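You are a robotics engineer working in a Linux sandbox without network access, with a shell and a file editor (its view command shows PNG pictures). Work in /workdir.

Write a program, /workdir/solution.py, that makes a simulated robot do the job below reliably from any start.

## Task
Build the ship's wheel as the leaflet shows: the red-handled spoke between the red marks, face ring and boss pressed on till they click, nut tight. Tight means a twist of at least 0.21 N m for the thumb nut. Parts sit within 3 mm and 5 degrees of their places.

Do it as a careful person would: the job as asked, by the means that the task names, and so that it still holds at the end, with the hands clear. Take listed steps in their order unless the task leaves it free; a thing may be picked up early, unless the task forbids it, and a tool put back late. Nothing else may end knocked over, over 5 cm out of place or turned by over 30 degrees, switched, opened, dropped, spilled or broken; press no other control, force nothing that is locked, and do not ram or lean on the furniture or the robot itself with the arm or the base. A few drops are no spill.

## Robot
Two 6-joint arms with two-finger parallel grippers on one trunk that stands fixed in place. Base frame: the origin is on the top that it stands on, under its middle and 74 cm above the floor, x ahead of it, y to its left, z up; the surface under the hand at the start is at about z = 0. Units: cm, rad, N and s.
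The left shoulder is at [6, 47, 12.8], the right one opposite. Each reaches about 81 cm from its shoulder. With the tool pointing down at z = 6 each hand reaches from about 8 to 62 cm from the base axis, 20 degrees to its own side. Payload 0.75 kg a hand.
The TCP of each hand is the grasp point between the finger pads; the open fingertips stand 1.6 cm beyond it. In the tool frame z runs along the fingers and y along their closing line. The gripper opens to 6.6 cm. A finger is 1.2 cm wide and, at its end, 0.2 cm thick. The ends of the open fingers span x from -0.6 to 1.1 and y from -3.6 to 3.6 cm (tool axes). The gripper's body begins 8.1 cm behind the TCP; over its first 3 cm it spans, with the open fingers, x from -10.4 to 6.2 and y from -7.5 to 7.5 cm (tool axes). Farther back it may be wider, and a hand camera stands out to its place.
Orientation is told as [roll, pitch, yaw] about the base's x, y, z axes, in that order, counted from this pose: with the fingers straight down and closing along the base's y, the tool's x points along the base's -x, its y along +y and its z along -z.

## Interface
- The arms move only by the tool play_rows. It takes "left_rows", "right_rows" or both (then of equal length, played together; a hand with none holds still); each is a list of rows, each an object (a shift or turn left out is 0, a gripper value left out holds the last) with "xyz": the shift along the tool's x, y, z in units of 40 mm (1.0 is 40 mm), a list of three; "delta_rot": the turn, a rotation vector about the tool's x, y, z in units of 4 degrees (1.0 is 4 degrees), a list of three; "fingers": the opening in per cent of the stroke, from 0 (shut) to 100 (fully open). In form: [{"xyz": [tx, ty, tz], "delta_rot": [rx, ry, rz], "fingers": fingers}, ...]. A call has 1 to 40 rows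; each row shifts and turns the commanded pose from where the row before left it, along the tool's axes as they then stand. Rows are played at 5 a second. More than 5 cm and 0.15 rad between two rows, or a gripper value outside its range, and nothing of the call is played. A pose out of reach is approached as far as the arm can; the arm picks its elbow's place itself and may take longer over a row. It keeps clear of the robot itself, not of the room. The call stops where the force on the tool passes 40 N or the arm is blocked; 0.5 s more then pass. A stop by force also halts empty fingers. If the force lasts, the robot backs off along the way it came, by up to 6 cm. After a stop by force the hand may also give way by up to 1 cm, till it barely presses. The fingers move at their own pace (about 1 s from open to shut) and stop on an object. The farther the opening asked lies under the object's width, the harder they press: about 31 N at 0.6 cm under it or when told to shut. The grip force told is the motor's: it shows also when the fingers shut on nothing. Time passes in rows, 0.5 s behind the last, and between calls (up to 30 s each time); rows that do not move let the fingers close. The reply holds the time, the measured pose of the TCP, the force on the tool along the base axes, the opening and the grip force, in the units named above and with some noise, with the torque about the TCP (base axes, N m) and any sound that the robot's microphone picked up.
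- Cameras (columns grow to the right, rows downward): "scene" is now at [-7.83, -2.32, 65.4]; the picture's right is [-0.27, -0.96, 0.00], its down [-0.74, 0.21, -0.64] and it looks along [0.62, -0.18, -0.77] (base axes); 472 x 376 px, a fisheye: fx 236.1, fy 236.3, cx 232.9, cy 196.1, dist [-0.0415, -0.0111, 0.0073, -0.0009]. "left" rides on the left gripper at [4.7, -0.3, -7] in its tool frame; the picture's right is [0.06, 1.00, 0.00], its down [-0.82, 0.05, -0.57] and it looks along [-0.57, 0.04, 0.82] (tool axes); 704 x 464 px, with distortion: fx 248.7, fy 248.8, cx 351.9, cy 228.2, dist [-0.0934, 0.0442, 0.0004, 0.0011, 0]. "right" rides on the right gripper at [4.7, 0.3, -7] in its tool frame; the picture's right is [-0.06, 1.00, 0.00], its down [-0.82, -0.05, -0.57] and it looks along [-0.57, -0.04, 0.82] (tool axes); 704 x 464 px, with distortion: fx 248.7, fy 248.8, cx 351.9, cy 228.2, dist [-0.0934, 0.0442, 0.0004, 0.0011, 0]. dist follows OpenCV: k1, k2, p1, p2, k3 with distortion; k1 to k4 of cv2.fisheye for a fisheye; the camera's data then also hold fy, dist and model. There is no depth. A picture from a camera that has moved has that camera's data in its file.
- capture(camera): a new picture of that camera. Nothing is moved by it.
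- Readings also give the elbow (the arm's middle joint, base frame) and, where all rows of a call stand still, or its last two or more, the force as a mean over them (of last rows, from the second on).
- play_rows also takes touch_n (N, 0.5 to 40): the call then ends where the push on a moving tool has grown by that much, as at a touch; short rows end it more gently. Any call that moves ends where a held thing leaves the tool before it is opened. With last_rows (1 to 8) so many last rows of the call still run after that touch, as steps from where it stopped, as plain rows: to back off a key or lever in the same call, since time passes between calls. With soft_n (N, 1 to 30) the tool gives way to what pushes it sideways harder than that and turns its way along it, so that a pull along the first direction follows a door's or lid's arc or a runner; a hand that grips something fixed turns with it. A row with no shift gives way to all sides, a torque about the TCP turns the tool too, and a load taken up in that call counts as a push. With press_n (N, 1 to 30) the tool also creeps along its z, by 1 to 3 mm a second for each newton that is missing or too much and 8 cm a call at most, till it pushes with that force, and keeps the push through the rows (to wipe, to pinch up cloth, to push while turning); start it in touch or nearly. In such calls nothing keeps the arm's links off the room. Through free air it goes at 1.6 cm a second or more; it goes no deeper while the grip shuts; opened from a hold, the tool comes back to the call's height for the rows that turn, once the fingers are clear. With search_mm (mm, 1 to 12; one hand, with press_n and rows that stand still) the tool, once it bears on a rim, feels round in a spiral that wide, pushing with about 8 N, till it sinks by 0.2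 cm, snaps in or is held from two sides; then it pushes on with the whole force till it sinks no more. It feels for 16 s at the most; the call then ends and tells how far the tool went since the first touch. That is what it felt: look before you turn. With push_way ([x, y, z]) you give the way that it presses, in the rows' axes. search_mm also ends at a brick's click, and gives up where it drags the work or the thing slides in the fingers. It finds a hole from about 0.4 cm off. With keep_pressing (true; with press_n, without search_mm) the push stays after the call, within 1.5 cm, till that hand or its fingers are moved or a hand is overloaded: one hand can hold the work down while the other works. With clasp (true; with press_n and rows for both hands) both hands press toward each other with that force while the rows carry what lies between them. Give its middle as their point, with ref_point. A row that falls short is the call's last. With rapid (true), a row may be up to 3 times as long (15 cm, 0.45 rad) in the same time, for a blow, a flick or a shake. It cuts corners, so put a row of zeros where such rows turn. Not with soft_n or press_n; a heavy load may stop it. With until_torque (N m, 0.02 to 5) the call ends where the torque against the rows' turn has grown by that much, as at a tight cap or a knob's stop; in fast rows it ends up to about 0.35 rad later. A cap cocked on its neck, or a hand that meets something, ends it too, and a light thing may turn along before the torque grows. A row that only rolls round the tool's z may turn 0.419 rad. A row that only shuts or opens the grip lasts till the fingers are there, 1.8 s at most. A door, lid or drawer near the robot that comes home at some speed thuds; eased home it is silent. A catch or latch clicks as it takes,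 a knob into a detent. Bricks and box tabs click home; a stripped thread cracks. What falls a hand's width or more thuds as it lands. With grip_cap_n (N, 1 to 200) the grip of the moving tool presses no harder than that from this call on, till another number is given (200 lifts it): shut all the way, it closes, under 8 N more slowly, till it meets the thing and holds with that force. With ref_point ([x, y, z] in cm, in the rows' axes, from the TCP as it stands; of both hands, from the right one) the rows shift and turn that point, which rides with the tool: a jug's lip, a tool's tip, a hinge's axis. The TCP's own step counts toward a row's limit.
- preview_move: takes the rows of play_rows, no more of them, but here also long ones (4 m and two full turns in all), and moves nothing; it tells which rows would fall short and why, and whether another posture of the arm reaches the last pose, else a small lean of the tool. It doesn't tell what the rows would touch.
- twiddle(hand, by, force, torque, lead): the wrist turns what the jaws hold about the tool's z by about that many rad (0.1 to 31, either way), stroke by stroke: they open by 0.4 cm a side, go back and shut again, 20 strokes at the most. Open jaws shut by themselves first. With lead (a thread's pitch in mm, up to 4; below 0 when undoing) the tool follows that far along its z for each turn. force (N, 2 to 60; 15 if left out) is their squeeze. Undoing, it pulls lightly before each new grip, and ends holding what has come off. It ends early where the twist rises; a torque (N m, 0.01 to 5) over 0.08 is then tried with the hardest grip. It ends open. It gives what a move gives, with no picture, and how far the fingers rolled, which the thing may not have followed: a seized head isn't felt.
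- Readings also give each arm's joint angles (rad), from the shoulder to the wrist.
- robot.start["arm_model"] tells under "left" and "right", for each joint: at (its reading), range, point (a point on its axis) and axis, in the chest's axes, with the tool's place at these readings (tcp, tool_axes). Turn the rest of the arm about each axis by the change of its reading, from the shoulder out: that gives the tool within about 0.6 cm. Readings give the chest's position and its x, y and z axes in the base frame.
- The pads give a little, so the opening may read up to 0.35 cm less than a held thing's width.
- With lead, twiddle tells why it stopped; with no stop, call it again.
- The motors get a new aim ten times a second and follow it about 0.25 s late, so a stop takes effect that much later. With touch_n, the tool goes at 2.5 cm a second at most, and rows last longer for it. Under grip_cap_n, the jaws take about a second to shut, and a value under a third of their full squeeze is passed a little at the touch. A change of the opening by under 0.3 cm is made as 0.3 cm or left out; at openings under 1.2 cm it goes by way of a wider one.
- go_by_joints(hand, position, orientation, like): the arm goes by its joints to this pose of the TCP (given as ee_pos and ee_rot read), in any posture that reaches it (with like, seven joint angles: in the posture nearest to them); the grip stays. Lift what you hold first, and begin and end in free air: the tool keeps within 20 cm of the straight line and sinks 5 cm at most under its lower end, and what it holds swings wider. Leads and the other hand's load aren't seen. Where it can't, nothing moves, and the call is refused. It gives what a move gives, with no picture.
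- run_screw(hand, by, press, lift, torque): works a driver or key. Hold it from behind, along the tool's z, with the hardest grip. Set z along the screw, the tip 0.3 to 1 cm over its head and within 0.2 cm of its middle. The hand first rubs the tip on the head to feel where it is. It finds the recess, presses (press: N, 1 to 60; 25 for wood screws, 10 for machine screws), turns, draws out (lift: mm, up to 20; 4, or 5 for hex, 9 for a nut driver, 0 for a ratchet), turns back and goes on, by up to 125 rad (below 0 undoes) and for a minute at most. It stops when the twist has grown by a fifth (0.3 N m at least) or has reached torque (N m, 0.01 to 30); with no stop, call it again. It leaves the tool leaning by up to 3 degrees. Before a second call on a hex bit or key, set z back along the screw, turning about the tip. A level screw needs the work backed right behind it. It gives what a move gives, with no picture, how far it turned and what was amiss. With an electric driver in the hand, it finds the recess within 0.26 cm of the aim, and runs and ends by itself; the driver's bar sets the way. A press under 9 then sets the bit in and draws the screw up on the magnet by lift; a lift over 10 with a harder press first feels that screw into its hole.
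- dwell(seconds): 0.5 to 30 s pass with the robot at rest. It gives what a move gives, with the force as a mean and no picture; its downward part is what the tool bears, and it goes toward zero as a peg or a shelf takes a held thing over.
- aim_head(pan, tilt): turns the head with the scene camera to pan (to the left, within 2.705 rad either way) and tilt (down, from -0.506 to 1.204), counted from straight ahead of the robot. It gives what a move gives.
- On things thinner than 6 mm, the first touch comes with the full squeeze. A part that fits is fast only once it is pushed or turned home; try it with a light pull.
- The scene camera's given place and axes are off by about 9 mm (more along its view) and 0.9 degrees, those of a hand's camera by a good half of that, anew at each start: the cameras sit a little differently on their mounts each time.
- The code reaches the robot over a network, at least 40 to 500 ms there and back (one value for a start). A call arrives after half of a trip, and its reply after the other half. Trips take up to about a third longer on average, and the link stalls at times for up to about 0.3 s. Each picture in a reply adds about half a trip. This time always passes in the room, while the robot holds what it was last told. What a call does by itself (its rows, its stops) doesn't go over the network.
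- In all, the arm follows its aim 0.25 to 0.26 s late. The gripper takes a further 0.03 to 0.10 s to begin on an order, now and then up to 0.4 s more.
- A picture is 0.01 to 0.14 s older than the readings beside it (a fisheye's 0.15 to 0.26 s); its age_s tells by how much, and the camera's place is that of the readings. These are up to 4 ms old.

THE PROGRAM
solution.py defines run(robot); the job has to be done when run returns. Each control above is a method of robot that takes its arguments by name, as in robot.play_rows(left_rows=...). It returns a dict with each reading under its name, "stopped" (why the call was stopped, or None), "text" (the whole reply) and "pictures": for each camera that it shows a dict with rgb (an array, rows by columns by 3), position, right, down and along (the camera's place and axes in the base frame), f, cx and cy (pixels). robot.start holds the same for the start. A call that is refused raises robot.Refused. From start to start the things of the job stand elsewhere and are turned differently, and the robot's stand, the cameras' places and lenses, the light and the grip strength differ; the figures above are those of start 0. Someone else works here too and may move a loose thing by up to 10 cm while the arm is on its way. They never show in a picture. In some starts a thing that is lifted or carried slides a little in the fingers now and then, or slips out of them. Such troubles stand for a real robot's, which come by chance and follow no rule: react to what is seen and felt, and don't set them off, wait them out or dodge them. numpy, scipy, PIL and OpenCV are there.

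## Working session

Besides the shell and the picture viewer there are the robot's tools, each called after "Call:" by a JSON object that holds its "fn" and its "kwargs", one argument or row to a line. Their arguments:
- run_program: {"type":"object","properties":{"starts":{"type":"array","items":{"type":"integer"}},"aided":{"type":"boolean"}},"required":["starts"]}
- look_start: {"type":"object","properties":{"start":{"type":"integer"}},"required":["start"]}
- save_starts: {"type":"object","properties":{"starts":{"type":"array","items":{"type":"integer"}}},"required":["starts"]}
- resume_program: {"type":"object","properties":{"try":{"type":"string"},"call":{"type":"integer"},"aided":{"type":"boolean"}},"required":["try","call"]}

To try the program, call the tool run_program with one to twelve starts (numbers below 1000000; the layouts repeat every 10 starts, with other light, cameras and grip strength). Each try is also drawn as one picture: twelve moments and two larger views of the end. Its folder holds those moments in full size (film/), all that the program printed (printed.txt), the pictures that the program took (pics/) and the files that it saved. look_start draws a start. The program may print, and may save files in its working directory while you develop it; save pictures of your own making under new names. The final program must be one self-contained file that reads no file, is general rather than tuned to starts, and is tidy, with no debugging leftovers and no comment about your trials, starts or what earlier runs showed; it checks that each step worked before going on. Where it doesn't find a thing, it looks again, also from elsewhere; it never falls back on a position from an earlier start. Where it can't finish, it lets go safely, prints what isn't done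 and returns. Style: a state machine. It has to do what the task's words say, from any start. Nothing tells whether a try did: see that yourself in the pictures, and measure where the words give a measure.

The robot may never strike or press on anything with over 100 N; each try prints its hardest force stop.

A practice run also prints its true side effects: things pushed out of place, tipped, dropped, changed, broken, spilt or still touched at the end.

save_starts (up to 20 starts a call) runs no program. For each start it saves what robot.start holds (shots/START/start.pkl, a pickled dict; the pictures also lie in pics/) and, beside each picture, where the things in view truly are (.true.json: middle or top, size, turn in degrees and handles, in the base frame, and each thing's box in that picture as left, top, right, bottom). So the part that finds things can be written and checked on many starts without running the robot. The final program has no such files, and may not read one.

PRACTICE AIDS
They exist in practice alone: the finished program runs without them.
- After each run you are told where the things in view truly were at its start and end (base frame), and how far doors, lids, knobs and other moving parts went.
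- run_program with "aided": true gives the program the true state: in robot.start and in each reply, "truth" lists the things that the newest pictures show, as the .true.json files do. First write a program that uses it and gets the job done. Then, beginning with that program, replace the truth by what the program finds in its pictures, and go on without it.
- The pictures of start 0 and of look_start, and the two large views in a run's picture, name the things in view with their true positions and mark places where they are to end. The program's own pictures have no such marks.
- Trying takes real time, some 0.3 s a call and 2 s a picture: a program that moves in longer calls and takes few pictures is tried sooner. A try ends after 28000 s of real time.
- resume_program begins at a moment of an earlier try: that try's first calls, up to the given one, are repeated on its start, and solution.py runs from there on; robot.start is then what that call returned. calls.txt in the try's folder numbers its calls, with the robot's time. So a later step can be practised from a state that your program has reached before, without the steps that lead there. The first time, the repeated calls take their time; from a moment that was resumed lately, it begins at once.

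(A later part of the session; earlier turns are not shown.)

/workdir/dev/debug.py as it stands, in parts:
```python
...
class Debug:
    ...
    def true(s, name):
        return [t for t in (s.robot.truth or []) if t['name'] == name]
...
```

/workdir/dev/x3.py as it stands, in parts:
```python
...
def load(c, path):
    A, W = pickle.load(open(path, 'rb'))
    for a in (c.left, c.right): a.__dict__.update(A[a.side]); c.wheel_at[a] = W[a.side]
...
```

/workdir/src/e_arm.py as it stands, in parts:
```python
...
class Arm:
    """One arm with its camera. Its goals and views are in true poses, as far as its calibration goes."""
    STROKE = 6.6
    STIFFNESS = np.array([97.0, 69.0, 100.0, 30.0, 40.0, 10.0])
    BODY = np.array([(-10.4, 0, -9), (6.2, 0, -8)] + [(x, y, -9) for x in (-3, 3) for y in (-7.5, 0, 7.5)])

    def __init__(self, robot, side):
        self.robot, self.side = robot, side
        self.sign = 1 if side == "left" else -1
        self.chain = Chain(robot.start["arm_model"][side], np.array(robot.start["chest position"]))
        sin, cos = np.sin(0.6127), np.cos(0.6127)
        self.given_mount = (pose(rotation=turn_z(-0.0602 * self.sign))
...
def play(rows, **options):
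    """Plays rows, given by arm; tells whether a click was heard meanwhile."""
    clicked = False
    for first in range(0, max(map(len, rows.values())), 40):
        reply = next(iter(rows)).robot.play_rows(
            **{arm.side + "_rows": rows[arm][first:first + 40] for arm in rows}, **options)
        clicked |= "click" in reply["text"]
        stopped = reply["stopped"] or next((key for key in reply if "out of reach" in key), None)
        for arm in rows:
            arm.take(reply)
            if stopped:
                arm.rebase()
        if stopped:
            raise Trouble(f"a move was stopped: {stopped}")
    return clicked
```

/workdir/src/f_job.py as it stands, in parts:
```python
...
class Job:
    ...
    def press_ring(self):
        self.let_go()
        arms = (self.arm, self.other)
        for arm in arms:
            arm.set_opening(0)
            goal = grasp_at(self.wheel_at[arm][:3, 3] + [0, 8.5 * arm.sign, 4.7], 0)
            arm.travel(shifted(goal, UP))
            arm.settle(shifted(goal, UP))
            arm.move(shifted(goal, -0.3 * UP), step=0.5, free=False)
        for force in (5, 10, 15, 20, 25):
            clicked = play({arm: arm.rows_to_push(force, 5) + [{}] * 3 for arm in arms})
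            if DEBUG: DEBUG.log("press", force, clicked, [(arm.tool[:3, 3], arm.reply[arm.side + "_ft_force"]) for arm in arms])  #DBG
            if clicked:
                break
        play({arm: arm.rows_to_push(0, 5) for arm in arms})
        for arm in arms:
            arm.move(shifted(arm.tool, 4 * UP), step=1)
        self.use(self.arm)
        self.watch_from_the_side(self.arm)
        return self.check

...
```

```bash
cd /workdir; cat src/b_view.py src/c_models.py
```

```text
# ---------------------------------------------------------------- pictures

class View:
    """A picture with its lens, its camera's pose and a mask of what is hidden in it."""

    def __init__(self, picture):
        self.image = cv2.GaussianBlur(picture["rgb"].astype(np.float32), (0, 0), 0.7)
        self.size = np.array(self.image.shape[1::-1])
        self.focus = np.array([picture["f"], picture.get("fy", picture["f"])])
        self.centre = np.array([picture["cx"], picture["cy"]])
        self.dist = np.array(picture.get("dist", np.zeros(5)), float)
        self.fisheye = picture.get("model") == "fisheye"
        axes = np.array([picture["right"], picture["down"], picture["along"]]).T
        self.pose = pose(picture["position"], Rotation.from_matrix(axes).as_matrix())
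        self.hidden = np.zeros(self.image.shape[:2], np.uint8)
        self.tool = None

    @property
    def eye(self):
        return self.pose[:3, 3]

    @cached_property
    def edges(self):
        return edge_maps(self.image)

    def project(self, points):
        local = (points - self.eye) @ self.pose[:3, :3]
        flat = np.clip(local[..., :2] / np.maximum(local[..., 2:], 0.05), -8, 8)
        r2, k = (flat ** 2).sum(-1, keepdims=True), self.dist
        if self.fisheye:
            radius = np.sqrt(r2) + 1e-9
            angle = np.arctan(radius)
            bent = flat * angle * np.polyval([k[3], k[2], k[1], k[0], 1], angle ** 2) / radius
        else:
            x, y = flat[..., :1], flat[..., 1:]
            bent = flat * (1 + r2 * (k[0] + r2 * (k[1] + r2 * k[4])))
            bent += np.concatenate([2 * k[2] * x * y + k[3] * (r2 + 2 * x * x),
                                    2 * k[3] * x * y + k[2] * (r2 + 2 * y * y)], -1)
        return bent * self.focus + self.centre

    def ray(self, pixel):
        """The direction in which a pixel looks."""
        flat = ((np.asarray(pixel, float) - self.centre) / self.focus).reshape(1, 1, 2)
        if self.fisheye:
            flat = cv2.fisheye.undistortPoints(flat, np.eye(3), self.dist)
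        else:
            flat = cv2.undistortPointsIter(flat, np.eye(3), self.dist, None, None, (3, 30, 1e-8))
        return self.pose[:3, :3] @ unit(np.r_[flat.ravel(), 1])

    def sample(self, pixels, image=None):
        grid = np.clip(pixels, -9, 9999).reshape(len(pixels), -1, 2).astype(np.float32)
        values = cv2.remap(self.image if image is None else image, grid, None, cv2.INTER_LINEAR,
                           borderMode=cv2.BORDER_REPLICATE)
        return values.reshape(pixels.shape[:-1] + values.shape[2:])

    def shows(self, pixels):
        inside = np.all((pixels > 2) & (pixels < self.size - 3), -1)
        return inside & (self.sample(pixels, self.hidden) == 0)

    def colours(self, points):
        """The colours at those of the points that are in sight."""
        pixels = self.project(np.reshape(points, (-1, 3)))
        return self.sample(pixels)[self.shows(pixels)]

    def hide(self, pixels, margin=3):
        corners = np.clip(pixels, -5000, 5000).round().astype(np.int32)
        cv2.fillPoly(self.hidden, [corners], 255)
        cv2.polylines(self.hidden, [corners], True, 255, 2 * margin + 1)

    def laid_onto(self, frame, half, cell):
        """The picture laid onto the x-y plane of a frame: colours, what is in sight, and the cells' places there."""
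        steps = np.arange(-half, half + cell / 2, cell)
        places = np.stack([*np.meshgrid(steps, steps), np.zeros((len(steps),) * 2)], -1)
        pixels = self.project(carry(frame, places))
        return self.sample(pixels), self.shows(pixels), places

    def place_edges(self, frame, outline):
        """Pixels and normals of an outline (rows of point and tangent) that stands at frame."""
        pixels = self.project(carry(frame, outline[:, :3]))
        along = unit(self.project(carry(frame, outline[:, :3] + 0.01 * outline[:, 3:])) - pixels)
        return pixels, along[:, ::-1] * [1, -1]

    def find_edges(self, pixels, normals, reach, darker_ahead=False):
        """The likeliest edge on each normal: its pixel and its contrast."""
        steps = np.arange(-reach - 1.5, reach + 1.6, 0.5)
        line = pixels[:, None] + steps[:, None] * normals[:, None]
        beside = 1.2 * normals[:, None, ::-1] * [1, -1]
        colour = (self.sample(line - beside) + self.sample(line) + self.sample(line + beside)) / 3
        change = (colour[:, 3:-1] - colour[:, 1:-3] + colour[:, 4:] - colour[:, :-4]) / 3
        steps = steps[2:-2]
        strength = np.sqrt((change ** 2).mean(-1) + 3 * change.var(-1))
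        if darker_ahead:
            strength *= change.sum(-1) < 0
        contrast = strength / (colour[:, 2:-2].mean(-1) + 30)
        peaks = (strength[:, 1:-1] >= strength[:, 2:]) & (strength[:, 1:-1] > strength[:, :-2])
        score = peaks * np.sqrt(contrast[:, 1:-1]) * np.exp(-0.75 * (steps[1:-1] / reach) ** 2)
        each, best = np.arange(len(pixels)), score.argmax(1) + 1
        before, top, after = (strength[each, best + i] for i in (-1, 0, 1))
        offset = steps[best] + 0.5 * np.clip(0.5 * (before - after) / np.minimum(before - 2 * top + after, -1e-6),
                                             -0.5, 0.5)
        return pixels + offset[:, None] * normals, contrast[each, best] * (score.max(1) > 0)


class Fit:
    """A model's pose in a picture, the share of its outline found there, and the count of points in sight."""

    def __init__(self, frame, quality=0.0, count=0, found=None):
        self.pose, self.quality, self.count, self.found = frame, quality, count, found

    def good(self, quality=0.6, count=25):
        return self.quality >= quality and self.count >= count


def edge_weights(contrast, misses, reach):
    return np.minimum(contrast / 0.08, 1) * (contrast > 0.015) / (1 + (misses / (0.3 * reach)) ** 2) ** 2


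def fit_outline(view, model, guess, spread, reaches=(7, 5, 3, 2, 2), expected=None):
    """Moves a model onto the picture's edges. spread is the doubt of the expected pose, along its own axes."""
    frame, expected = guess, guess if expected is None else expected
    firmness = 1 / np.asarray(spread, float) ** 2
    for reach in reaches:
        outline = model.outline(carry(inv(frame), view.eye))
        pixels, normals = view.place_edges(frame, outline)
        seen = view.shows(pixels)
        if seen.sum() < 8:
            return Fit(guess)
        points, normals = outline[seen, :3], normals[seen]
        targets, contrast = view.find_edges(pixels[seen], normals, reach)
        for _ in range(3):
            misses, by_shift = slopes(
                lambda shift: ((view.project(carry(frame, points + shift)) - targets) * normals).sum(1), np.zeros(3))
            slope = np.c_[by_shift, np.cross(points, by_shift)]
            weights = edge_weights(contrast, misses, reach)
            away = inv(expected) @ frame
            away = np.r_[away[:3, 3], turn_vector(away[:3, :3])]
            frame = frame @ nudge(-np.linalg.solve(slope.T @ (slope * weights[:, None]) + np.diag(firmness),
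                                                   slope.T @ (weights * misses) + firmness * away))
    found = (np.abs(misses) < 0.9) & (contrast > 0.02)
    if DEBUG: DEBUG.fit(view, frame, points, found, type(model).__name__)  #DBG
    return Fit(frame, found.mean(), len(found), points[found])


def edge_maps(image):
    """For each of eight directions, how clearly an edge with that normal passes each pixel (about 0 to 1)."""
    level = np.log(cv2.GaussianBlur(image, (0, 0), 0.8) + 25)
    gx, gy = cv2.Sobel(level, -1, 1, 0) / 8, cv2.Sobel(level, -1, 0, 1) / 8
    xx, xy, yy = (4 * (a * b).mean(2) - 3 * a.mean(2) * b.mean(2) for a, b in ((gx, gx), (gx, gy), (gy, gy)))
    across = [np.minimum(np.sqrt(np.abs(c * c * xx + 2 * c * s * xy + s * s * yy)) / 0.06, 1).astype(np.float32)
              for c, s, _ in map(heading, np.arange(8) * PI / 8)]
    return np.array([cv2.GaussianBlur(across[i] - 0.7 * across[(i + 4) % 8], (0, 0), 1.3) for i in range(8)])


def direction_bins(normals):
    return np.round(bearing(normals.T) / PI * 8).astype(int) % 8


def search_outline(view, model, guesses, reach, keep=1):
    """Slides each guess across the picture by up to reach pixels; gives those that meet the most edges."""
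    maps = np.pad(view.edges * (view.hidden == 0), ((0, 0), (reach, reach), (reach, reach)))
    results = []
    for guess in guesses:
        outline = model.outline(carry(inv(guess), view.eye))
        pixels, normals = view.place_edges(guess, outline[::1 + len(outline) // 250])
        seen = np.all((pixels > 0) & (pixels < view.size - 1), -1)
        if seen.sum() < 8:
            continue
        score = sum(maps[b, y:y + 2 * reach + 1:2, x:x + 2 * reach + 1:2]
                    for b, (x, y) in zip(direction_bins(normals[seen]), pixels[seen].round().astype(int)))
        row, column = np.unravel_index(score.argmax(), score.shape)
        middle = pixels[seen].mean(0)
        start, end = view.ray(middle), view.ray(middle + [2 * column - reach, 2 * row - reach])
        swung = pose(view.eye, turn_between(start, end)) @ pose(-view.eye) @ guess
        results.append((score.max() / len(pixels), pose(swung[:3, 3], guess[:3, :3])))
    return [frame for _, frame in sorted(results, key=lambda result: -result[0])[:keep]]


def best_fit(view, model, guesses, spread, reach, keep=2):
    """Searches about the guesses, then fits the most promising of them."""
    fits = [fit_outline(view, model, frame, spread, (4, 3, 2, 2))
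            for frame in search_outline(view, model, guesses, reach, keep)]
    return max(fits, key=lambda fit: fit.quality * np.sqrt(fit.count), default=Fit(guesses[0]))


# ---------------------------------------------------------------- shapes

def line_edge(start, end, count):
    start, end = np.array(start, float), np.array(end, float)
    shares = np.arange(1, count + 1)[:, None] / (count + 1)
    return np.c_[start + shares * (end - start), np.tile(unit(end - start), (count, 1))]


def arc_edge(radius, height, count, start=0.0, end=2 * PI, middle=(0, 0)):
    angles = start + (end - start) * (np.arange(count) + 0.5) / count
    cos, sin = np.cos(angles), np.sin(angles)
    return np.c_[middle[0] + radius * cos, middle[1] + radius * sin, np.full(count, height), -sin, cos, 0 * cos]


def circle(radius, height, count=24):
    return arc_edge(radius, height, count)[:, :3]


def moved(frame, outline):
    return np.c_[carry(frame, outline[:, :3]), outline[:, 3:] @ frame[:3, :3].T]


def unobstructed(outline, eye, filled, distances):
    """The part of an outline from which the way to the eye is free."""
    ways = outline[:, None, :3] + distances[:, None] * unit(eye - outline[:, :3])[:, None]
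    return outline[~filled(ways).any(1)]


class Turned:
    """A shape turned about the z of its lathe frame, given by its section (radius, height).

    Its outline is made of its creases (circles), the given further edges and, where it is smooth, its silhouette.
    """
    CELL = 0.02

    def __init__(self, section, creases, spacing, smooth=False, further=(), lathe=np.eye(4)):
        self.section, self.lathe = np.array(section, float), lathe
        self.radius, self.height = self.section.max(0)
        self.fixed = np.vstack([arc_edge(r, z, max(12, int(2 * PI * r / spacing))) for r, z in creases] + list(further))
        solid = np.zeros((int(self.height / self.CELL) + 9, int(self.radius / self.CELL) + 9), np.uint8)
        both_sides = np.vstack([self.section, self.section[::-1] * [-1, 1]]) if smooth else self.section
        cv2.fillPoly(solid, [(both_sides / self.CELL + [0, 4]).round().astype(np.int32)], 1)
        self.solid = cv2.erode(solid, np.ones((5, 5), np.uint8)).astype(bool)
        self.skin = np.zeros((0, 4))
        for start, end in zip(self.section[:-1], self.section[1:]):
            if smooth and end[1] > start[1]:
                count = max(1, round(norm(end - start) / spacing))
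                places = start + (np.arange(count)[:, None] + 0.5) / count * (end - start)
                normals = np.tile(unit(end - start)[::-1] * [1, -1], (count, 1))
                self.skin = np.vstack([self.skin, np.c_[places, normals]])

    def filled(self, points):
        points = carry(inv(self.lathe), points)
        rows = np.clip(points[..., 2] / self.CELL + 4.5, 0, len(self.solid) - 1)
        columns = np.minimum(np.hypot(points[..., 0], points[..., 1]) / self.CELL + 0.5, self.solid.shape[1] - 1)
        return self.solid[rows.astype(int), columns.astype(int)]

    def outline(self, eye):
        edges, spot = [self.fixed], carry(inv(self.lathe), eye)
        r, z, outward, upward = self.skin.T
        cosine = (r + upward / outward * (z - spot[2])) / max(norm(spot[:2]), 1e-6)
        for side in (1, -1):
            angles = bearing(spot) + side * np.arccos(np.clip(cosine, -1, 1))
            points = np.c_[r * np.cos(angles), r * np.sin(angles), z]
            normals = np.c_[outward * np.cos(angles), outward * np.sin(angles), upward]
            edges.append(np.c_[points, unit(np.cross(normals, spot - points))][np.abs(cosine) < 1])
        return unobstructed(moved(self.lathe, np.vstack(edges)), eye, self.filled, np.geomspace(0.08, 3, 16))

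    def hide_in(self, view, frame):
        """Masks the shape in a view, so that its edges are not taken for those of another."""
        count = 48 if self.radius > 5 else 16
        circles = [view.project(carry(frame @ self.lathe, circle(r, z, count))) for r, z in self.section]
        for one, other in zip(circles[:-1], circles[1:]):
            for i in range(count):
                view.hide(np.array([one[i - 1], one[i], other[i], other[i - 1]]), 2)


class Dome(Turned):
    """A convex turned shape without creases: its outline is its silhouette."""

    def __init__(self, section):
        super().__init__(section, section[1:2], 0.2, smooth=True)
        self.cloud = np.vstack([circle(r, z, 48) for r, z in section])

    def outline(self, eye):
        towards = unit(self.cloud.mean(0) - eye)
        outward = circle(1, 0, 64) @ turn_between(-UP, towards).T
        rays = (self.cloud - eye) / ((self.cloud - eye) @ towards)[:, None]
        return np.c_[self.cloud[(rays @ outward.T).argmax(0)], np.cross(outward, towards)]


class WheelShape:
    """The wheel back and the parts that are on it; x runs along the slot between the red marks."""
    OUTER, INNER, HUB, POST, BASE, SLOT = 9.6, 7.43, 3.0, 1.2, 10.0, 0.65
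    TOP, SLOT_FLOOR, FLOOR, STUD_TOP, PIN_TOP, PIN_CIRCLE = 3.25, 2.07, 1.13, 6.0, 4.1, 8.52
    PITCH = PI / 4
    PIN = Turned([(0, 0), (0.285, 0), (0.285, 0.7), (0.2, 0.85), (0, 0.85)], [(0.285, 0)], 0.15, smooth=True)
    STUD = Turned([(0, 0), (0.4, 0), (0.4, 2.55), (0.3, 2.7), (0, 2.7)], [(0.4, 0), (0.3, 2.7)], 0.2, smooth=True)

    def __init__(self):
        half = self.PITCH / 2
        edges = [arc_edge(self.INNER, self.FLOOR, 10, -half, half), arc_edge(self.HUB, self.FLOOR, 4, -half, half),
                 arc_edge(self.HUB, self.TOP, 3, half - 0.1, half + 0.1),
                 arc_edge(self.HUB, self.SLOT_FLOOR, 3, -0.15, 0.15),
                 arc_edge(self.POST, self.TOP + 0.07, 3, -half, half), arc_edge(self.BASE, -0.1, 5, -half, half)]
        for radius in (self.OUTER, self.INNER):
            gap = np.arcsin((self.SLOT + 0.15) / radius)
            edges += [arc_edge(radius, self.TOP, 12, gap, self.PITCH - gap),
                      arc_edge(radius, self.SLOT_FLOOR, 2, -0.04, 0.04)]
        for y in (self.SLOT, -self.SLOT):
            edges += [line_edge((self.INNER, y, self.TOP), (self.OUTER, y, self.TOP), 7),
                      line_edge((self.INNER, y, self.SLOT_FLOOR), (self.OUTER, y, self.SLOT_FLOOR), 4),
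                      line_edge((1.6, y, self.TOP), (self.HUB - 0.1, y, self.TOP), 4)]
        self.fixed = np.vstack([moved(level((0, 0, 0), k * self.PITCH), np.vstack(edges)) for k in range(8)])
        self.pins = [self.PIN_CIRCLE * heading(half + k * PI / 2) + self.TOP * UP for k in range(4)]
        self.pieces = [(self.PIN, pose(pin)) for pin in self.pins] + [(self.STUD, pose((0, 0, 3.3)))]
        self.covers = []
        self.recent = (np.full(3, np.inf), None)

    def add(self, shape, place, centred):
        """Takes a part in; the edges of one that centres itself count as the wheel's."""
        (self.pieces if centred else self.covers).append((shape, place))
        self.recent = (np.full(3, np.inf), None)

    def filled(self, points):
        radius = np.hypot(points[..., 0], points[..., 1])
        aside = np.abs(radius * np.sin(wrap(np.arctan2(points[..., 1], points[..., 0]), self.PITCH)))
        raised = (radius < self.HUB - 0.03) | ((radius > self.INNER + 0.03) & (radius < self.OUTER - 0.03))
        slotted = (aside < self.SLOT + 0.03) & (radius > self.POST - 0.03)
        floor = np.where(radius < self.BASE - 0.03, self.FLOOR, -1)
        result = points[..., 2] < np.where(raised, np.where(slotted, self.SLOT_FLOOR, self.TOP), floor)
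        for shape, place in self.pieces + self.covers:
            result |= shape.filled(carry(inv(place), points))
        return result

    def outline(self, eye):
        if norm(eye - self.recent[0]) > 0.3:
            edges = [moved(place, shape.outline(carry(inv(place), eye))) for shape, place in self.pieces]
            distances = np.r_[0.1, 0.2, np.arange(0.35, 6, 0.3)]
            self.recent = (eye, unobstructed(np.vstack([self.fixed] + edges), eye, self.filled, distances))
        return self.recent[1]


EYELETS = [WheelShape.PIN_CIRCLE * heading(k * PI / 2) + 1.27 * UP for k in range(4)]
SPOKE_SHAPE = Turned(
    [(0, 0), (0.54, 0), (0.56, 1.95), (0.72, 2.23), (0.71, 2.46), (0.51, 2.79), (0.6, 3.34), (0.72, 4.03),
     (0.58, 4.86), (0.51, 5.35), (0.73, 5.68), (0.72, 5.81), (0.55, 6.09), (0.56, 8.75), (0.73, 8.75), (0.73, 9.11),
     (0.45, 9.55), (0.57, 10.34), (0.68, 11.31), (0.73, 12.06), (0.64, 12.8), (0.36, 13.26), (0, 13.26)],
    [(0.54, 0), (0.73, 8.75), (0.36, 13.26)], 0.15, smooth=True, lathe=pose((-4.03, 0, 0), turn([0, PI / 2, 0])))
RING_SHAPE = Turned(
    [(7.4, 0), (9.6, 0), (9.6, 0.9), (9.3, 1.2), (7.7, 1.2), (7.4, 0.9), (7.4, 0)],
    [(9.6, 0), (7.4, 0), (9.6, 0.9), (7.4, 0.9), (9.3, 1.2), (7.7, 1.2)], 0.6,
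    further=[arc_edge(radius, eyelet[2], 10, middle=eyelet) for eyelet in EYELETS for radius in (0.335, 0.575)])
PLATE_SHAPE = Turned([(0.445, 0), (2.8, 0), (2.8, 0.78), (2.6, 1), (0.445, 1), (0.445, 0)],
                     [(2.8, 0), (2.8, 0.78), (2.6, 1), (0.445, 1), (0.445, 0)], 0.15)
NUT_SHAPE = Turned([(0.4, 0), (1.48, 0), (1.48, 1), (0.4, 1), (0.4, 0)],
                   [(1.48, 0), (1.48, 1), (0.4, 1), (0.4, 0)], 0.12)
BOSS_SHAPE = Dome([(0, 0), (1.29, 0), (1.29, 0.91), (1.13, 1.25), (0.89, 1.5), (0.45, 1.65), (0, 1.7)])
```

```bash
cd /workdir; cat src/d_parts.py; tail -25 runs/011_start1/log.txt | cut -c1-330; tail -14 runs/011_start1/mycalls.txt | cut -c1-400
```

```text
# ---------------------------------------------------------------- finding the parts

def tints(colours):
    """The logarithms of red over green and of green over blue."""
    logs = np.log(colours + 12)
    return logs[..., 0] - logs[..., 1], logs[..., 1] - logs[..., 2]


def is_red(colours):
    red, yellow = tints(colours)
    return (red > 0.5) & (red - yellow > 0.45)


def is_wood(colours):
    return tints(colours)[0] > 0.2


def is_plain_wood(colours):
    return is_wood(colours) & ~is_red(colours)


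def is_not_wood(colours):
    return ~is_wood(colours)


def is_blue(colours):
    return tints(colours)[1] < -0.1


def is_not_blue(colours):
    return ~is_blue(colours)


def is_brass(colours):
    return (tints(colours)[1] > 0.45) | (colours[..., 0] > 240)


def is_grey(colours):
    return np.hypot(*tints(colours)) < 0.25


class Part:
    """A kind of thing: its shape, the heights at which it may rest, and the colours it shows at given points."""

    def __init__(self, name, shape, heights, probes, face, period=None, cell=0.15):
        self.name, self.shape, self.heights, self.probes = name, shape, heights, probes
        self.face, self.period, self.cell = face, period, cell

    def looks_right(self, view, frame):
        """Whether the colours are right, as far as they are in sight."""
        seen = [(test, view.colours(carry(frame, points))) for points, test in self.probes]
        return all(len(colours) == 0 or test(colours).mean() > 0.45 for test, colours in seen)

    def fit(self, view, guesses, spread, reach):
        return best_fit(view, self.shape, guesses, spread, reach)

    def sweep(self, view, middle, half, height, count):
        """The places on a level plane at which the picture looks most like this part."""
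        plane = pose((middle[0], middle[1], height + self.face))
        colours, seen, places = view.laid_onto(plane, half, self.cell)
        border = int(10 / self.cell) + 2
        size = len(seen)
        maps = np.pad(edge_maps(colours) * seen, ((0, 0), (border, border), (border, border)))
        shades = [np.pad(cv2.GaussianBlur((test(colours) * seen).astype(np.float32), (0, 0), 1), border)
                  for _, test in self.probes]
        outline = self.shape.outline(np.array([0.5, 0, 500]))
        outline = outline[np.abs(outline[:, 2] - self.face) < 0.35]
        outline = outline[::1 + len(outline) // 70]

        def mean_at(layers, points):
            cells = (points[:, :2] / self.cell).round().astype(int) + border
            return sum(layer[y:y + size, x:x + size] for layer, (x, y) in zip(layers, cells)) / len(cells)

        best, yaws = np.zeros((size, size), np.float32), np.zeros((size, size))
        for yaw in np.arange(0, self.period or 0.01, 0.07):
            turned = level((0, 0, 0), yaw)
            edges = moved(turned, outline)
            score = 2 * mean_at([maps[b] for b in direction_bins(np.cross(edges[:, 3:], UP))], edges)
            for shade, (points, _) in zip(shades, self.probes):
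                score += mean_at([shade] * len(points), carry(turned, points)) / len(shades)
            yaws[score > best], best = yaw, np.maximum(best, score)
        found = []
        for _ in range(count):
            cell = np.unravel_index(best.argmax(), best.shape)
            found.append(level(carry(plane, places[cell]) - self.face * UP, yaws[cell]))
            best[norm(places - places[cell], axis=-1) < 1.2] = 0
        return found

    def find_all(self, view, middle, half, count=4):
        """Fits of the parts of this kind that lie about the middle, the best first."""
        fits = []
        for height in self.heights:
            for guess in self.sweep(view, middle, half, height, count):
                if self.looks_right(view, guess):
                    fit = self.fit(view, [guess], (1, 1, 0.7, 0.03, 0.03, 0.1 if self.period else 0.001), 4)
                    if fit.good(0.55) and self.looks_right(view, fit.pose):
                        fits.append(fit)
        return sorted(fits, key=lambda fit: -fit.quality * np.sqrt(fit.count))


class Ring(Part):
    """The ring's edges lie close together, so its eyelets are found first."""

    def fit(self, view, guesses, spread, reach):
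        guess, cell = guesses[0], 0.06
        plane = guess @ pose(EYELETS[0][2] * UP)
        colours, seen, places = view.laid_onto(plane, 11, cell)
        radius = np.hypot(*np.mgrid[-12:13, -12:13]) * cell
        pattern = -1.5 * (radius < 0.27) + ((radius > 0.33) & (radius < 0.53)) - 0.3 * (radius > 0.61)
        match = np.pad(cv2.matchTemplate(np.log(colours[..., 1] + 20), pattern.astype(np.float32),
                                         cv2.TM_CCOEFF_NORMED), 12) * seen
        peaks = (match > 0.5) & (match == cv2.dilate(match, np.ones((15, 15))))
        peaks &= np.abs(norm(places, axis=-1) - WheelShape.PIN_CIRCLE) < 1.3
        spots, strengths = places[peaks], match[peaks] ** 3
        if len(spots) < 2:
            return Fit(guess)
        angles = bearing(spots.T)
        agreement = (np.abs(wrap(angles - angles[:, None], PI / 2)) < 0.2) * strengths
        yaw = wrap(angles[agreement.sum(1).argmax()], PI / 2)
        guess = guess @ level((0, 0, 0), yaw)
        near = [(np.abs(wrap(angles - yaw - k * PI / 2)) < 0.2) * strengths for k in range(4)]
        eyelets = [eyelet for eyelet, weights in zip(EYELETS, near) if weights.any()]
        pixels = view.project(carry(plane, [spots[weights.argmax()] for weights in near if weights.any()]))
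        if len(eyelets) < 2:
            return Fit(guess)
        change = least_squares(lambda six: np.r_[2 * (view.project(carry(guess @ nudge(six), eyelets)) - pixels).ravel(),
                                                 six / np.r_[spread[:5], 0.2]], np.zeros(6), loss="soft_l1").x
        return fit_outline(view, self.shape, guess @ nudge(change), np.r_[spread[:5], 0.2], (2, 2, 2))


def along_spoke(start, end):
    return line_edge((start, 0, 0.3), (end, 0, 0.3), 6)[:, :3]


SPOKE = Part("spoke", SPOKE_SHAPE, (2.35, 0.8), [(along_spoke(-4, 4.6), is_plain_wood),
                                                 (along_spoke(5, 9), is_plain_wood)], 0, 2 * PI)
RED_SPOKE = Part("red-handled spoke", SPOKE_SHAPE, (2.35, 0.8), [(along_spoke(-4, 4.6), is_plain_wood),
                                                                 (along_spoke(5, 9), is_red)], 0, 2 * PI)
RING = Ring("face ring", RING_SHAPE, (1.2,), [(circle(8.5, 1.2), is_wood)], 1.1, cell=0.25)
PLATE = Part("hub plate", PLATE_SHAPE, (0.6,), [(circle(1.6, 1, 12), is_brass)], 0.95)
NUT = Part("thumb nut", NUT_SHAPE, (0.6,), [(circle(0.95, 1, 12), is_grey)], 1, cell=0.1)
BOSS = Part("boss", BOSS_SHAPE, (0.6,), [(circle(0.7, 1.55, 12), is_red)], 0.9, cell=0.12)


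class Wheel(Part):
    """The wheel back, with what has been put on it."""
    MARKS = np.array([(x, y, 3.25) for x in (7.8, 8.5, 9.1) for y in (-1.7, -1.1, 1.1, 1.7)] + [(x, 0, 3.0) for x in (11, 12, 13)])

    def __init__(self):
        super().__init__("wheel back", WheelShape(), (0,), [(circle(8.5, 3.25), is_wood), (circle(5.2, 2.3), is_blue)],
                         3.25, cell=0.3)

    def follow(self, view, guess):
        """Fits the wheel near where it was."""
        spread = (1, 1, 1, 0.05, 0.05, 0.05)
        fit = fit_outline(view, self.shape, guess, spread)
        if fit.good(0.7):
            return fit
        return max(fit, best_fit(view, self.shape, [guess], spread, 20), key=lambda one: one.quality)

    def find(self, view, middle, yaw=None):
        """Fits the wheel wherever it lies about the middle; the red marks or the red handle tell its turn."""
        middle = self.sweep(view, middle, 16, 0, 1)[0][:3, 3]
        guesses = [level(middle + height * UP, yaw) for yaw in np.arange(9) * PI / 36 for height in (-1.2, 0, 1.2)]
        fits = [fit_outline(view, self.shape, guess, (2, 2, 2, 0.1, 0.1, 0.1), (10, 8, 6, 4, 3, 2))
                for guess in search_outline(view, self.shape, guesses, 12, 4)]
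        frame = max(fits, key=lambda one: one.quality, default=Fit(guesses[0])).pose
        turns = [frame @ level((0, 0, 0), k * PI / 4) for k in range(8)]
        red = [is_red(view.colours(carry(one, self.MARKS))).sum() for one in turns]
        if max(red) >= 2:
            return self.follow(view, turns[np.argmax(red)])
        if yaw is not None:
            return self.follow(view, min(turns, key=lambda one: abs(wrap(bearing(one[:, 0]) - yaw))))
        return Fit(frame)
[61 151 v21] wheel 0.925 455 [-0.1  0.1 -0.  -0.2 -0.1  0.1]
[61 151 v21]   off [-1.5 -2.6 36.2 -0.4  0.6  0.3] T[-0.1, -0.4, 7.4] -103/1
[64 154 v23] held 0.792 500 [ 1.4 -1.2 -0.  -0.1  0.2  0.1]
[64 154 v23] wheel 0.822 304 [-0.  -0.2  0.6  0.   0.1  0.2]
[64 154 v23]   off [-0.3 -0.5  9.9 -0.2  0.1 -0. ] T[0.0, -0.1, 4.9] -103/0
[67 157 v25] held 0.798 499 [ 1.3 -1.3 -0.7 -0.1  0.3 -0.2]
[67 157 v25] wheel 0.823 317 [-0.1 -0.  -0.3 -0.1  0.   0. ]
[67 157 v25]   off [-0.6 -0.9 12.6 -0.3  0.3 -0.1] T[-0.1, -0.1, 5.1] -103/0
[70 160 v27] held 0.773 497 [ 1.3 -1.2 -0.4 -0.2  0.3 -0.1]
[70 160 v27] wheel 0.822 321 [ 0.1  0.   0.2  0.1 -0.1 -0.1]
[70 160 v27]   off [ 0.8 -0.2 14.1  0.1 -0.4 -0. ] T[0.1, -0.1, 5.3] -104/0
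[73 164 v29] held 0.788 496 [ 1.2 -1.4 -0.5 -0.2  0.2 -0.1]
[73 164 v29] wheel 0.849 325 [-0.   0.   0.   0.  -0.  -0.1]
[73 164 v29]   off [ 0.8 -1.1 14.3  0.  -0.2  0.1] T[0.1, -0.2, 5.3] -103/0
[76 167 v31] held 0.787 497 [ 1.  -1.2 -0.4 -0.1  0.2  0. ]
[76 167 v31] wheel 0.817 323 [-0.   0.  -0.1 -0.   0.   0.2]
[76 167 v31]   off [ 0.3 -0.4 13.9  0.1  0.1 -0.2] T[0.0, -0.1, 5.3] -104/0
[76 167 v31] == lower face ring 4 right
[79 170 v33] held 0.766 500 [ 0.9 -1.2 -0.8 -0.1  0.2 -0.2]
[79 170 v33] wheel 0.877 252 [-0.   0.1  0.2  0.2  0.   0.2]
[79 170 v33]   off [ 0.1  0.7  1.8  0.3  0.  -0.2] T[0.0, 0.0, 4.1] -103/0
[79 170 v33] == press_ring face ring 4 right
[91 197 v33]    >> play_rows {'heard': 'snap'}
[91 197 v33] press 5 False [(array([25.309, -7.123,  6.144]), [1.0, 0.1, 18.5]), (array([23.733,  9.014,  6.156]), [3.1, -6.2, 23.3])]
[92 199 v33]    >> play_rows {'stopped': 'stopped in row 6 (left hand): the force on the tool passed its limit at 41 N (the readings are from after the stop); the commanded pose is now the measured one', 'stops so far': '1, the hardest at 41 N', 'stopped in row 6 (left hand)': 'the force on the tool passed its limit at 41 N (the
79 170.4 capture {'camera': 'left'} 
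80 172.9 play_rows {'right_rows': 2} [26.69, -8.15, 5.24] F [-1.9, -2.3, -1.7] M [0.15, -0.08, 0.0] 1.97 33.8 
81 174.4 play_rows {'right_rows': 2} [26.7, -8.12, 5.26] F [0.5, 2.2, -1.6] M [-0.17, 0.03, 0.01] 3.47 0.0 
82 177.1 play_rows {'right_rows': 9} [26.78, -8.04, 9.41] F [1.2, 3.1, -0.1] M [-0.06, 0.02, -0.01] 3.47 0.0 
83 178.9 play_rows {'right_rows': 2} [26.78, -8.02, 9.44] F [-0.9, -2.2, -0.8] M [0.12, -0.07, 0.02] 0.0 25.5 
84 181.0 play_rows {'right_rows': 6} [26.76, -8.06, 11.2] F [-1.6, -4.1, -2.2] M [0.15, -0.08, 0.0] 0.0 25.6 
85 183.6 play_rows {'right_rows': 8} [25.36, -8.26, 7.54] F [1.7, 4.3, 0.1] M [-0.03, 0.03, -0.03] 0.0 25.3 
86 185.5 play_rows {'right_rows': 5} [25.33, -8.48, 7.4] F [0.4, -0.1, -1.9] M [0.11, -0.09, -0.03] 0.0 25.7 
87 187.6 play_rows {'right_rows': 6} [25.33, -8.4, 6.38] F [1.2, 0.3, 5.3] M [-0.11, 0.08, -0.05] 0.0 25.8 
88 189.6 play_rows {'left_rows': 2} [26.38, 8.22, 18.19] F [2.1, -1.2, 0.8] M [0.05, 0.14, -0.07] 0.0 26.1 
89 192.8 play_rows {'left_rows': 11} [24.46, 8.44, 7.51] F [-0.5, -0.2, -0.4] M [-0.02, -0.06, 0.0] 0.0 25.8 
90 194.9 play_rows {'left_rows': 6} [24.43, 8.38, 6.5] F [-0.5, -0.7, 10.5] M [0.24, 0.11, -0.03] 0.0 26.3 
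91 197.3 play_rows {'right_rows': 8, 'left_rows': 8} [24.4, 8.35, 6.4] F [3.1, -6.2, 23.3] M [0.14, 0.09, 0.0] 0.0 25.8 {'heard': 'snap'}
92 199.3 play_rows {'right_rows': 8, 'left_rows': 8} [24.43, 8.32, 6.43] F [-1.5, 0.3, -0.2] M [-0.11, -0.08, 0.01] 0.0 0.0 {'stopped': 'stopped in row 6 (left hand): the force on the tool passed its limit at 41 N (the readings are from after the stop); the commanded pose is now the measured one', 'stops so far': '1, the hardest at 41 N', 'stopped in row 6 (left hand)': 'the force on the tool pass
```

```bash
cd /workdir; tail -25 runs/011_start13/log.txt | cut -c1-330; tail -14 runs/011_start13/mycalls.txt | cut -c1-400; ls runs/011_start13
```

```text
[38 89 v14] == find_part face ring 4 left
[43 100 v15] found [(0.76, [31.2, -27.9, 1.6]), (0.75, [31.2, -27.9, 1.6]), (0.75, [31.2, -27.9, 1.6])]
[43 100 v15] == plan_grasp face ring 4 right
[43 100 v15] == approach face ring 4 right
[45 104 v16] lying 0.729 465 [ 31.226 -27.782   1.614] [ 0.9  0.5  0.5 -0.3 -0.   0.5]
[48 108 v17] lying 0.906 171 [ 31.192 -27.808   1.621] [-0.4 -0.1  0.1 -0.   0.   0. ]
[48 108 v17] == grip face ring 4 right
[51 114 v17] gripped 1.97 [-0.3  0.  -0.4 -0.   0.3 -0.1]
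[52 116 v17] == carry face ring 4 right
[55 121 v18] wheel 0.922 690 [ 0.9  0.9  0.3  0.3 -0.1  0. ]
[57 127 v18] == line_up face ring 4 right
[59 127 v20] held 0.837 490 [-1.4 -1.5 -0.5  0.1  0.2 -0.1]
[59 127 v20] wheel 0.925 477 [ 0.2 -0.3 -0.2 -0.1  0.1  0. ]
[59 127 v20]   off [ 0.8 -1.6 38.5 -0.3  0.   0.2] T[0.1, -0.2, 7.7] 49/0
[62 130 v22] held 0.836 499 [-0.5 -1.4 -0.2 -0.1  0.2 -0.1]
[62 130 v22] wheel 0.869 328 [ 0.   0.1 -0.3 -0.2  0.  -0.1]
[62 130 v22]   off [ 0.1 -0.1 13.3 -0.4 -0.2  0.2] T[0.1, 0.0, 5.1] 48/0
[62 130 v22] == lower face ring 4 right
[65 132 v24] held 0.812 494 [-1.3 -1.5  0.8  0.3 -0.3  0.1]
[65 132 v24] wheel 0.93 256 [-0.1 -0.1  0.3  0.2  0.1  0.1]
[65 132 v24]   off [-0.   0.9  2.4  0.7 -0.3  0.1] T[0.1, 0.1, 4.1] 48/1
[65 132 v24] == press_ring face ring 4 right
[80 160 v24]    >> play_rows {'heard': 'snap'}
[80 160 v24] press 5 False [(array([25.016, -8.266,  6.199]), [-1.0, -2.8, 19.1]), (array([24.012,  9.254,  6.132]), [0.1, -0.7, 16.3])]
[81 162 v24]    >> play_rows {'stopped': 'stopped in row 8 (right hand): the force on the tool passed its limit at 41 N (the readings are from after the stop); the commanded pose is now the measured one', 'stops so far': '1, the hardest at 41 N', 'stopped in row 8 (right hand)': 'the force on the tool passed its limit at 41 N (t
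68 137.1 play_rows {'right_rows': 9} [21.85, -7.86, 9.24] F [1.9, 3.3, 0.1] M [0.02, 0.04, -0.02] 3.47 0.1 
69 138.5 play_rows {'right_rows': 2} [21.88, -7.88, 9.23] F [1.9, 4.2, 0.3] M [-0.05, 0.07, 0.03] 0.0 25.5 
70 140.3 play_rows {'right_rows': 6} [21.88, -7.74, 11.06] F [1.5, 5.3, 0.4] M [-0.12, 0.12, -0.02] 0.0 26.0 
71 142.9 play_rows {'right_rows': 10} [24.25, -8.66, 7.24] F [-0.6, 1.6, -1.0] M [-0.02, 0.03, 0.01] 0.0 26.2 
72 144.5 play_rows {'right_rows': 5} [24.35, -8.74, 7.28] F [-2.1, -5.2, -3.1] M [0.09, -0.05, -0.04] 0.0 25.6 
73 146.1 play_rows {'right_rows': 5} [24.42, -8.64, 7.31] F [-0.7, -1.0, -2.1] M [0.01, 0.05, -0.04] 0.0 25.7 
74 147.9 play_rows {'right_rows': 6} [24.51, -8.44, 6.21] F [1.8, 1.9, 13.8] M [-0.28, 0.12, -0.04] 0.0 25.5 
75 149.7 play_rows {'left_rows': 2} [25.79, 7.83, 19.2] F [1.1, -1.1, 1.1] M [0.06, 0.1, -0.06] 0.0 26.2 
76 152.6 play_rows {'left_rows': 11} [23.48, 8.03, 7.29] F [1.5, -3.9, 0.5] M [0.13, 0.06, 0.0] 0.0 25.5 
77 154.2 play_rows {'left_rows': 5} [23.71, 8.24, 7.27] F [0.3, 0.8, -1.3] M [-0.17, -0.07, 0.03] 0.0 25.8 
78 155.8 play_rows {'left_rows': 5} [23.62, 8.21, 7.28] F [2.5, -6.2, 0.9] M [0.19, 0.09, 0.01] 0.0 25.5 
79 157.6 play_rows {'left_rows': 6} [23.72, 8.19, 6.37] F [-1.1, -0.6, 4.8] M [0.24, 0.11, -0.02] 0.0 25.9 
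80 159.8 play_rows {'right_rows': 8, 'left_rows': 8} [23.72, 8.23, 6.19] F [0.1, -0.7, 16.3] M [-0.22, -0.12, -0.02] 0.0 26.0 {'heard': 'snap'}
81 161.8 play_rows {'right_rows': 8, 'left_rows': 8} [23.73, 8.24, 6.23] F [-1.7, 2.5, 4.7] M [-0.1, -0.07, 0.0] 0.0 26.0 {'stopped': 'stopped in row 8 (right hand): the force on the tool passed its limit at 41 N (the readings are from after the stop); the commanded pose is now the measured one', 'stops so far': '1, the hardest at 41 N', 'stopped in row 8 (right hand)': 'the force on the tool pass
calls.txt
film
film.png
lessons.txt
log.txt
mycalls.txt
pics
printed.txt
solution.py
v
```

```bash
cd /workdir; cat runs/011_start1/printed.txt | tail -20 | cut -c1-300; tail -5 runs/011_start1/calls.txt | cut -c1-600; python3 - <<'E'
import pickle,json,glob
d=pickle.load(open('runs/011_start1/v/033.pkl','rb'))
for t in d['truth']: print(t)
f=glob.glob('shots/1/**/*scene*.true.json',recursive=True)
print(f)
for t in json.load(open(f[0])) if f else []: print(t)
E
```

```text
Traceback (most recent call last):
  File "solution.py", line 1340, in run
    try: job.run()
         ~~~~~~~^^
  File "solution.py", line 990, in run
    state = state()
  File "solution.py", line 1240, in press_ring
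    clicked = play({arm: arm.rows_to_push(force, 5) + [{}] * 3 for arm in arms})
  File "solution.py", line 912, in play
    raise Trouble(f"a move was stopped: {stopped}")
<run_path>.Trouble: a move was stopped: stopped in row 6 (left hand): the force on the tool passed its limit at 41 N (the readings are from after the stop); the commanded pose is now the measured one
88 189.6 s play_rows
89 192.8 s play_rows
90 194.9 s play_rows
91 197.3 s play_rows
92 199.3 s play_rows
{'name': 'wheel back', 'centre': [24.8, 1.0, 3.1], 'size': [20.0, 20.0, 6.2], 'yaw': 76.0, 'tilt': 0, 'foot_top_z': [0.0, 6.2]}
{'name': 'red handled spoke', 'centre': [37.0, 30.9, 2.3], 'size': [1.5, 1.5, 13.1], 'yaw': -91.0, 'tilt': 90, 'foot_top_z': [1.5, 3.2]}
{'name': 'spoke', 'centre': [37.0, 27.1, 2.3], 'size': [1.5, 1.5, 13.1], 'yaw': -91.0, 'tilt': 90, 'foot_top_z': [1.5, 3.2]}
{'name': 'spoke', 'centre': [36.9, 23.3, 2.3], 'size': [1.5, 1.5, 13.1], 'yaw': -91.0, 'tilt': 90, 'foot_top_z': [1.5, 3.2]}
{'name': 'spoke', 'centre': [37.4, 49.9, 2.3], 'size': [1.5, 1.5, 13.1], 'yaw': -91.0, 'tilt': 90, 'foot_top_z': [1.5, 3.2]}
{'name': 'spoke', 'centre': [37.3, 46.1, 2.3], 'size': [1.5, 1.5, 13.1], 'yaw': -91.0, 'tilt': 90, 'foot_top_z': [1.5, 3.2]}
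{'name': 'spoke', 'centre': [37.3, 42.3, 2.3], 'size': [1.5, 1.5, 13.1], 'yaw': -91.0, 'tilt': 90, 'foot_top_z': [1.5, 3.2]}
{'name': 'spoke', 'centre': [37.2, 38.5, 2.3], 'size': [1.5, 1.5, 13.1], 'yaw': -91.0, 'tilt': 90, 'foot_top_z': [1.5, 3.2]}
{'name': 'spoke', 'centre': [37.1, 34.7, 2.3], 'size': [1.5, 1.5, 13.1], 'yaw': -91.0, 'tilt': 90, 'foot_top_z': [1.5, 3.2]}
{'name': 'hub plate', 'centre': [31.7, -29.7, 1.4], 'size': [5.6, 5.3, 1.0], 'yaw': -92.0, 'tilt': 0, 'foot_top_z': [0.9, 1.9]}
{'name': 'face ring', 'centre': [24.8, 1.0, 4.1], 'size': [18.8, 18.8, 1.2], 'yaw': -103.0, 'tilt': 0, 'foot_top_z': [3.4, 4.8]}
{'name': 'thumb nut', 'centre': [35.6, -46.4, 1.4], 'size': [3.0, 3.0, 1.0], 'yaw': 76.0, 'tilt': 0, 'foot_top_z': [0.9, 1.9]}
{'name': 'red boss', 'centre': [28.2, -45.6, 1.8], 'size': [2.6, 2.6, 1.7], 'yaw': -32.0, 'tilt': 0, 'foot_top_z': [0.9, 2.6]}
{'name': 'wheel parts board', 'centre': [31.6, -33.7, 0.8], 'size': [31.0, 24.0, 1.6], 'yaw': -92.0, 'tilt': 0, 'foot_top_z': [0.0, 1.6]}
{'name': 'leaflet', 'centre': [58.9, -8.4, 13.3], 'size': [42.0, 19.3, 26.5], 'yaw': -86.0, 'tilt': 0, 'foot_top_z': [0.0, 26.5]}
{'name': 'wheel parts board', 'centre': [36.6, 36.7, 1.3], 'size': [31.0, 24.0, 2.5], 'yaw': -91.0, 'tilt': 0, 'foot_top_z': [0.0, 2.5]}
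['shots/1/pics/000_scene.true.json']
time_s
things
```

View /workdir/runs/011_start1/film.png

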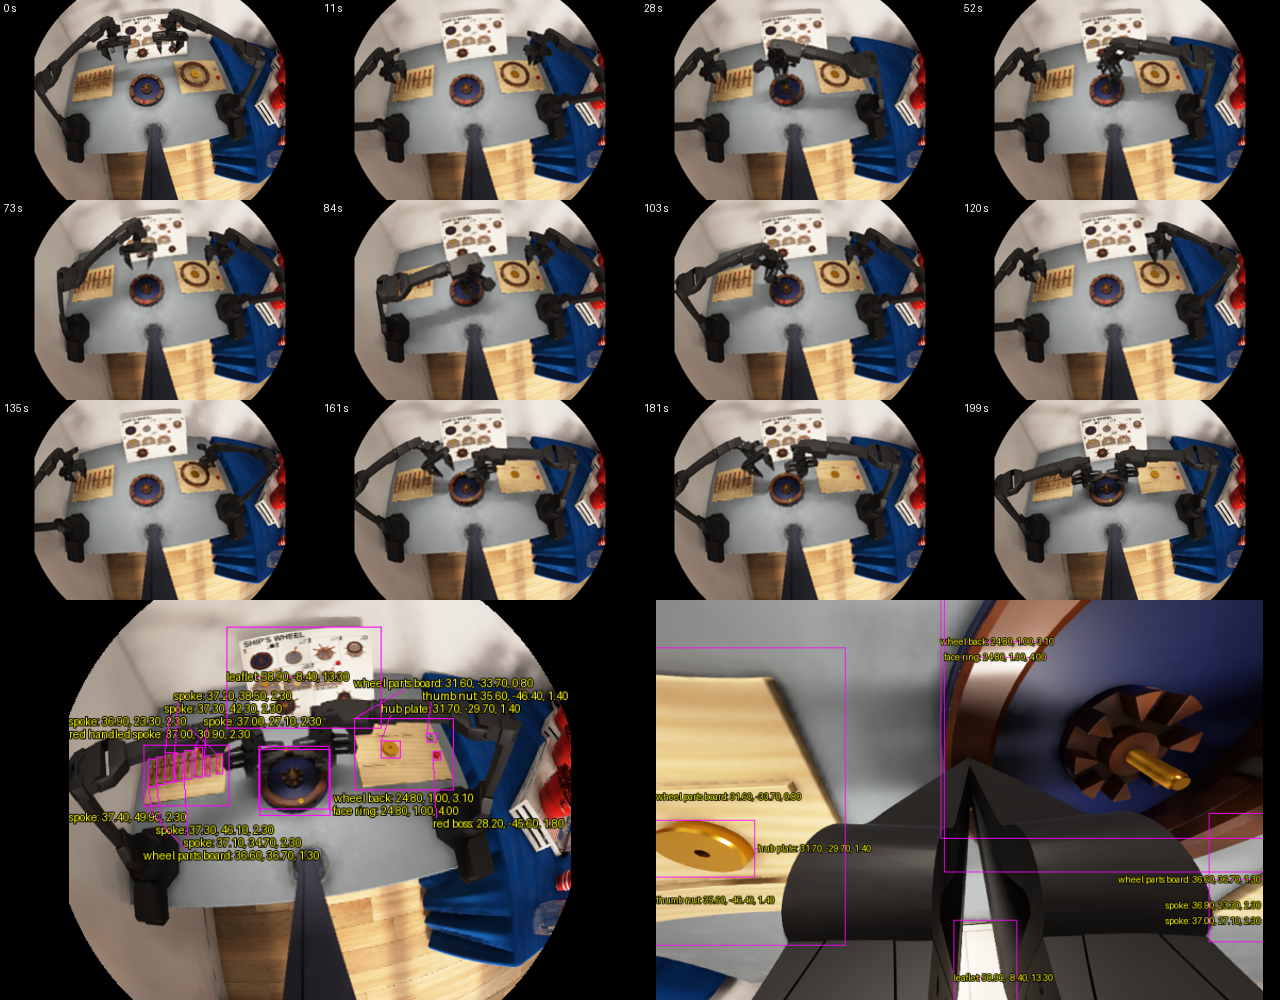

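```bash
cd /workdir; cat dev/show.py; cat dev/mont.py; python3 - <<'E'
import re
p='src/e_arm.py'; s=open(p).read()
s=s.replace("np.array([97.0, 69.0, 100.0, 30.0, 40.0, 10.0])","np.array([290.0, 210.0, 300.0, 90.0, 120.0, 30.0])")
s=s.replace('''clicked |= "click" in reply["text"]''','''clicked |= any(sound in str(reply.get("heard")) for sound in ("snap", "click"))''')
open(p,'w').write(s)
p='src/f_job.py'; s=open(p).read()
s=s.replace("for force in (5, 10, 15, 20, 25):","for force in (8, 14, 20, 25):")
open(p,'w').write(s)
E
grep -n "found" runs/011_start*/log.txt
```

```text
"""show.py RUN N [N ...] [-s scale] [-c cols] [-p]: views with their last fits"""
import sys, pickle, cv2, numpy as np, glob
a=sys.argv[1:]; opt={'-s':'1','-c':'2','-f':'3'}
for k in list(opt):
    if k in a: i=a.index(k); opt[k]=a[i+1]; del a[i:i+2]
run=glob.glob(f'/workdir/runs/{a[0]}*')[0] if '_' not in a[0] else glob.glob(f'/workdir/runs/{a[0].replace("_","_start")}')[0]
S=float(opt['-s']); ims=[]
for n in a[1:]:
    im=cv2.imread(f'{run}/v/{int(n):03d}.jpg'); d=pickle.load(open(f'{run}/v/{int(n):03d}.pkl','rb'))
    im=cv2.resize((255*(im/255.)**.8).astype(np.uint8),None,fx=S,fy=S,interpolation=cv2.INTER_CUBIC if S>1 else cv2.INTER_AREA)
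    best={}
    for name,fr,uv,found in d['fits']:
        key=(name,)+tuple(np.round(fr[:2,3]/2.5))
        if key not in best or found.mean()>=best[key][1].mean()-.03: best[key]=(uv,found)
    for uv,found in sorted(best.values(),key=lambda b:-b[1].mean())[:int(opt['-f'])]:
        for p,f in zip(uv.astype(float),found): cv2.circle(im,tuple((((p+.5)*S-.5)*16).astype(int)),10,(0,255,0) if f else (255,0,255),-1,cv2.LINE_AA,4)
    cv2.putText(im,n,(3,14),0,.5,(255,0,255),1); ims.append(im)
c=int(opt['-c']); H=max(i.shape[0] for i in ims); W=max(i.shape[1] for i in ims); M=np.zeros(((len(ims)+c-1)//c*H,c*W,3),np.uint8)
for k,i in enumerate(ims): M[k//c*H:k//c*H+i.shape[0],k%c*W:k%c*W+i.shape[1]]=i
cv2.imwrite('/workdir/tmp/m.png',M)
import sys, cv2, numpy as np
out, cols, scale = sys.argv[1], int(sys.argv[2]), float(sys.argv[3])
ims=[]
for f in sys.argv[4:]:
    im=cv2.imread(f); im=cv2.resize(im,None,fx=scale,fy=scale,interpolation=cv2.INTER_CUBIC if scale>1 else cv2.INTER_AREA)
    cv2.putText(im,f.split('/')[-1],(3,12),0,0.45,(255,0,255),1)
    ims.append(im)
H=max(i.shape[0] for i in ims); W=max(i.shape[1] for i in ims)
rows=(len(ims)+cols-1)//cols
M=np.zeros((rows*H,cols*W,3),np.uint8)
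for k,i in enumerate(ims): M[k//cols*H:k//cols*H+i.shape[0],k%cols*W:k%cols*W+i.shape[1]]=i
cv2.imwrite(out,M)
runs/011_start1/log.txt:24:[43 115 v15] found [(0.86, [32.6, -29.3, 1.6]), (0.86, [32.6, -29.3, 1.6]), (0.86, [32.6, -29.3, 1.6]), (0.86, [32.6, -29.3, 1.6])]
runs/011_start13/log.txt:24:[43 100 v15] found [(0.76, [31.2, -27.9, 1.6]), (0.75, [31.2, -27.9, 1.6]), (0.75, [31.2, -27.9, 1.6])]
```

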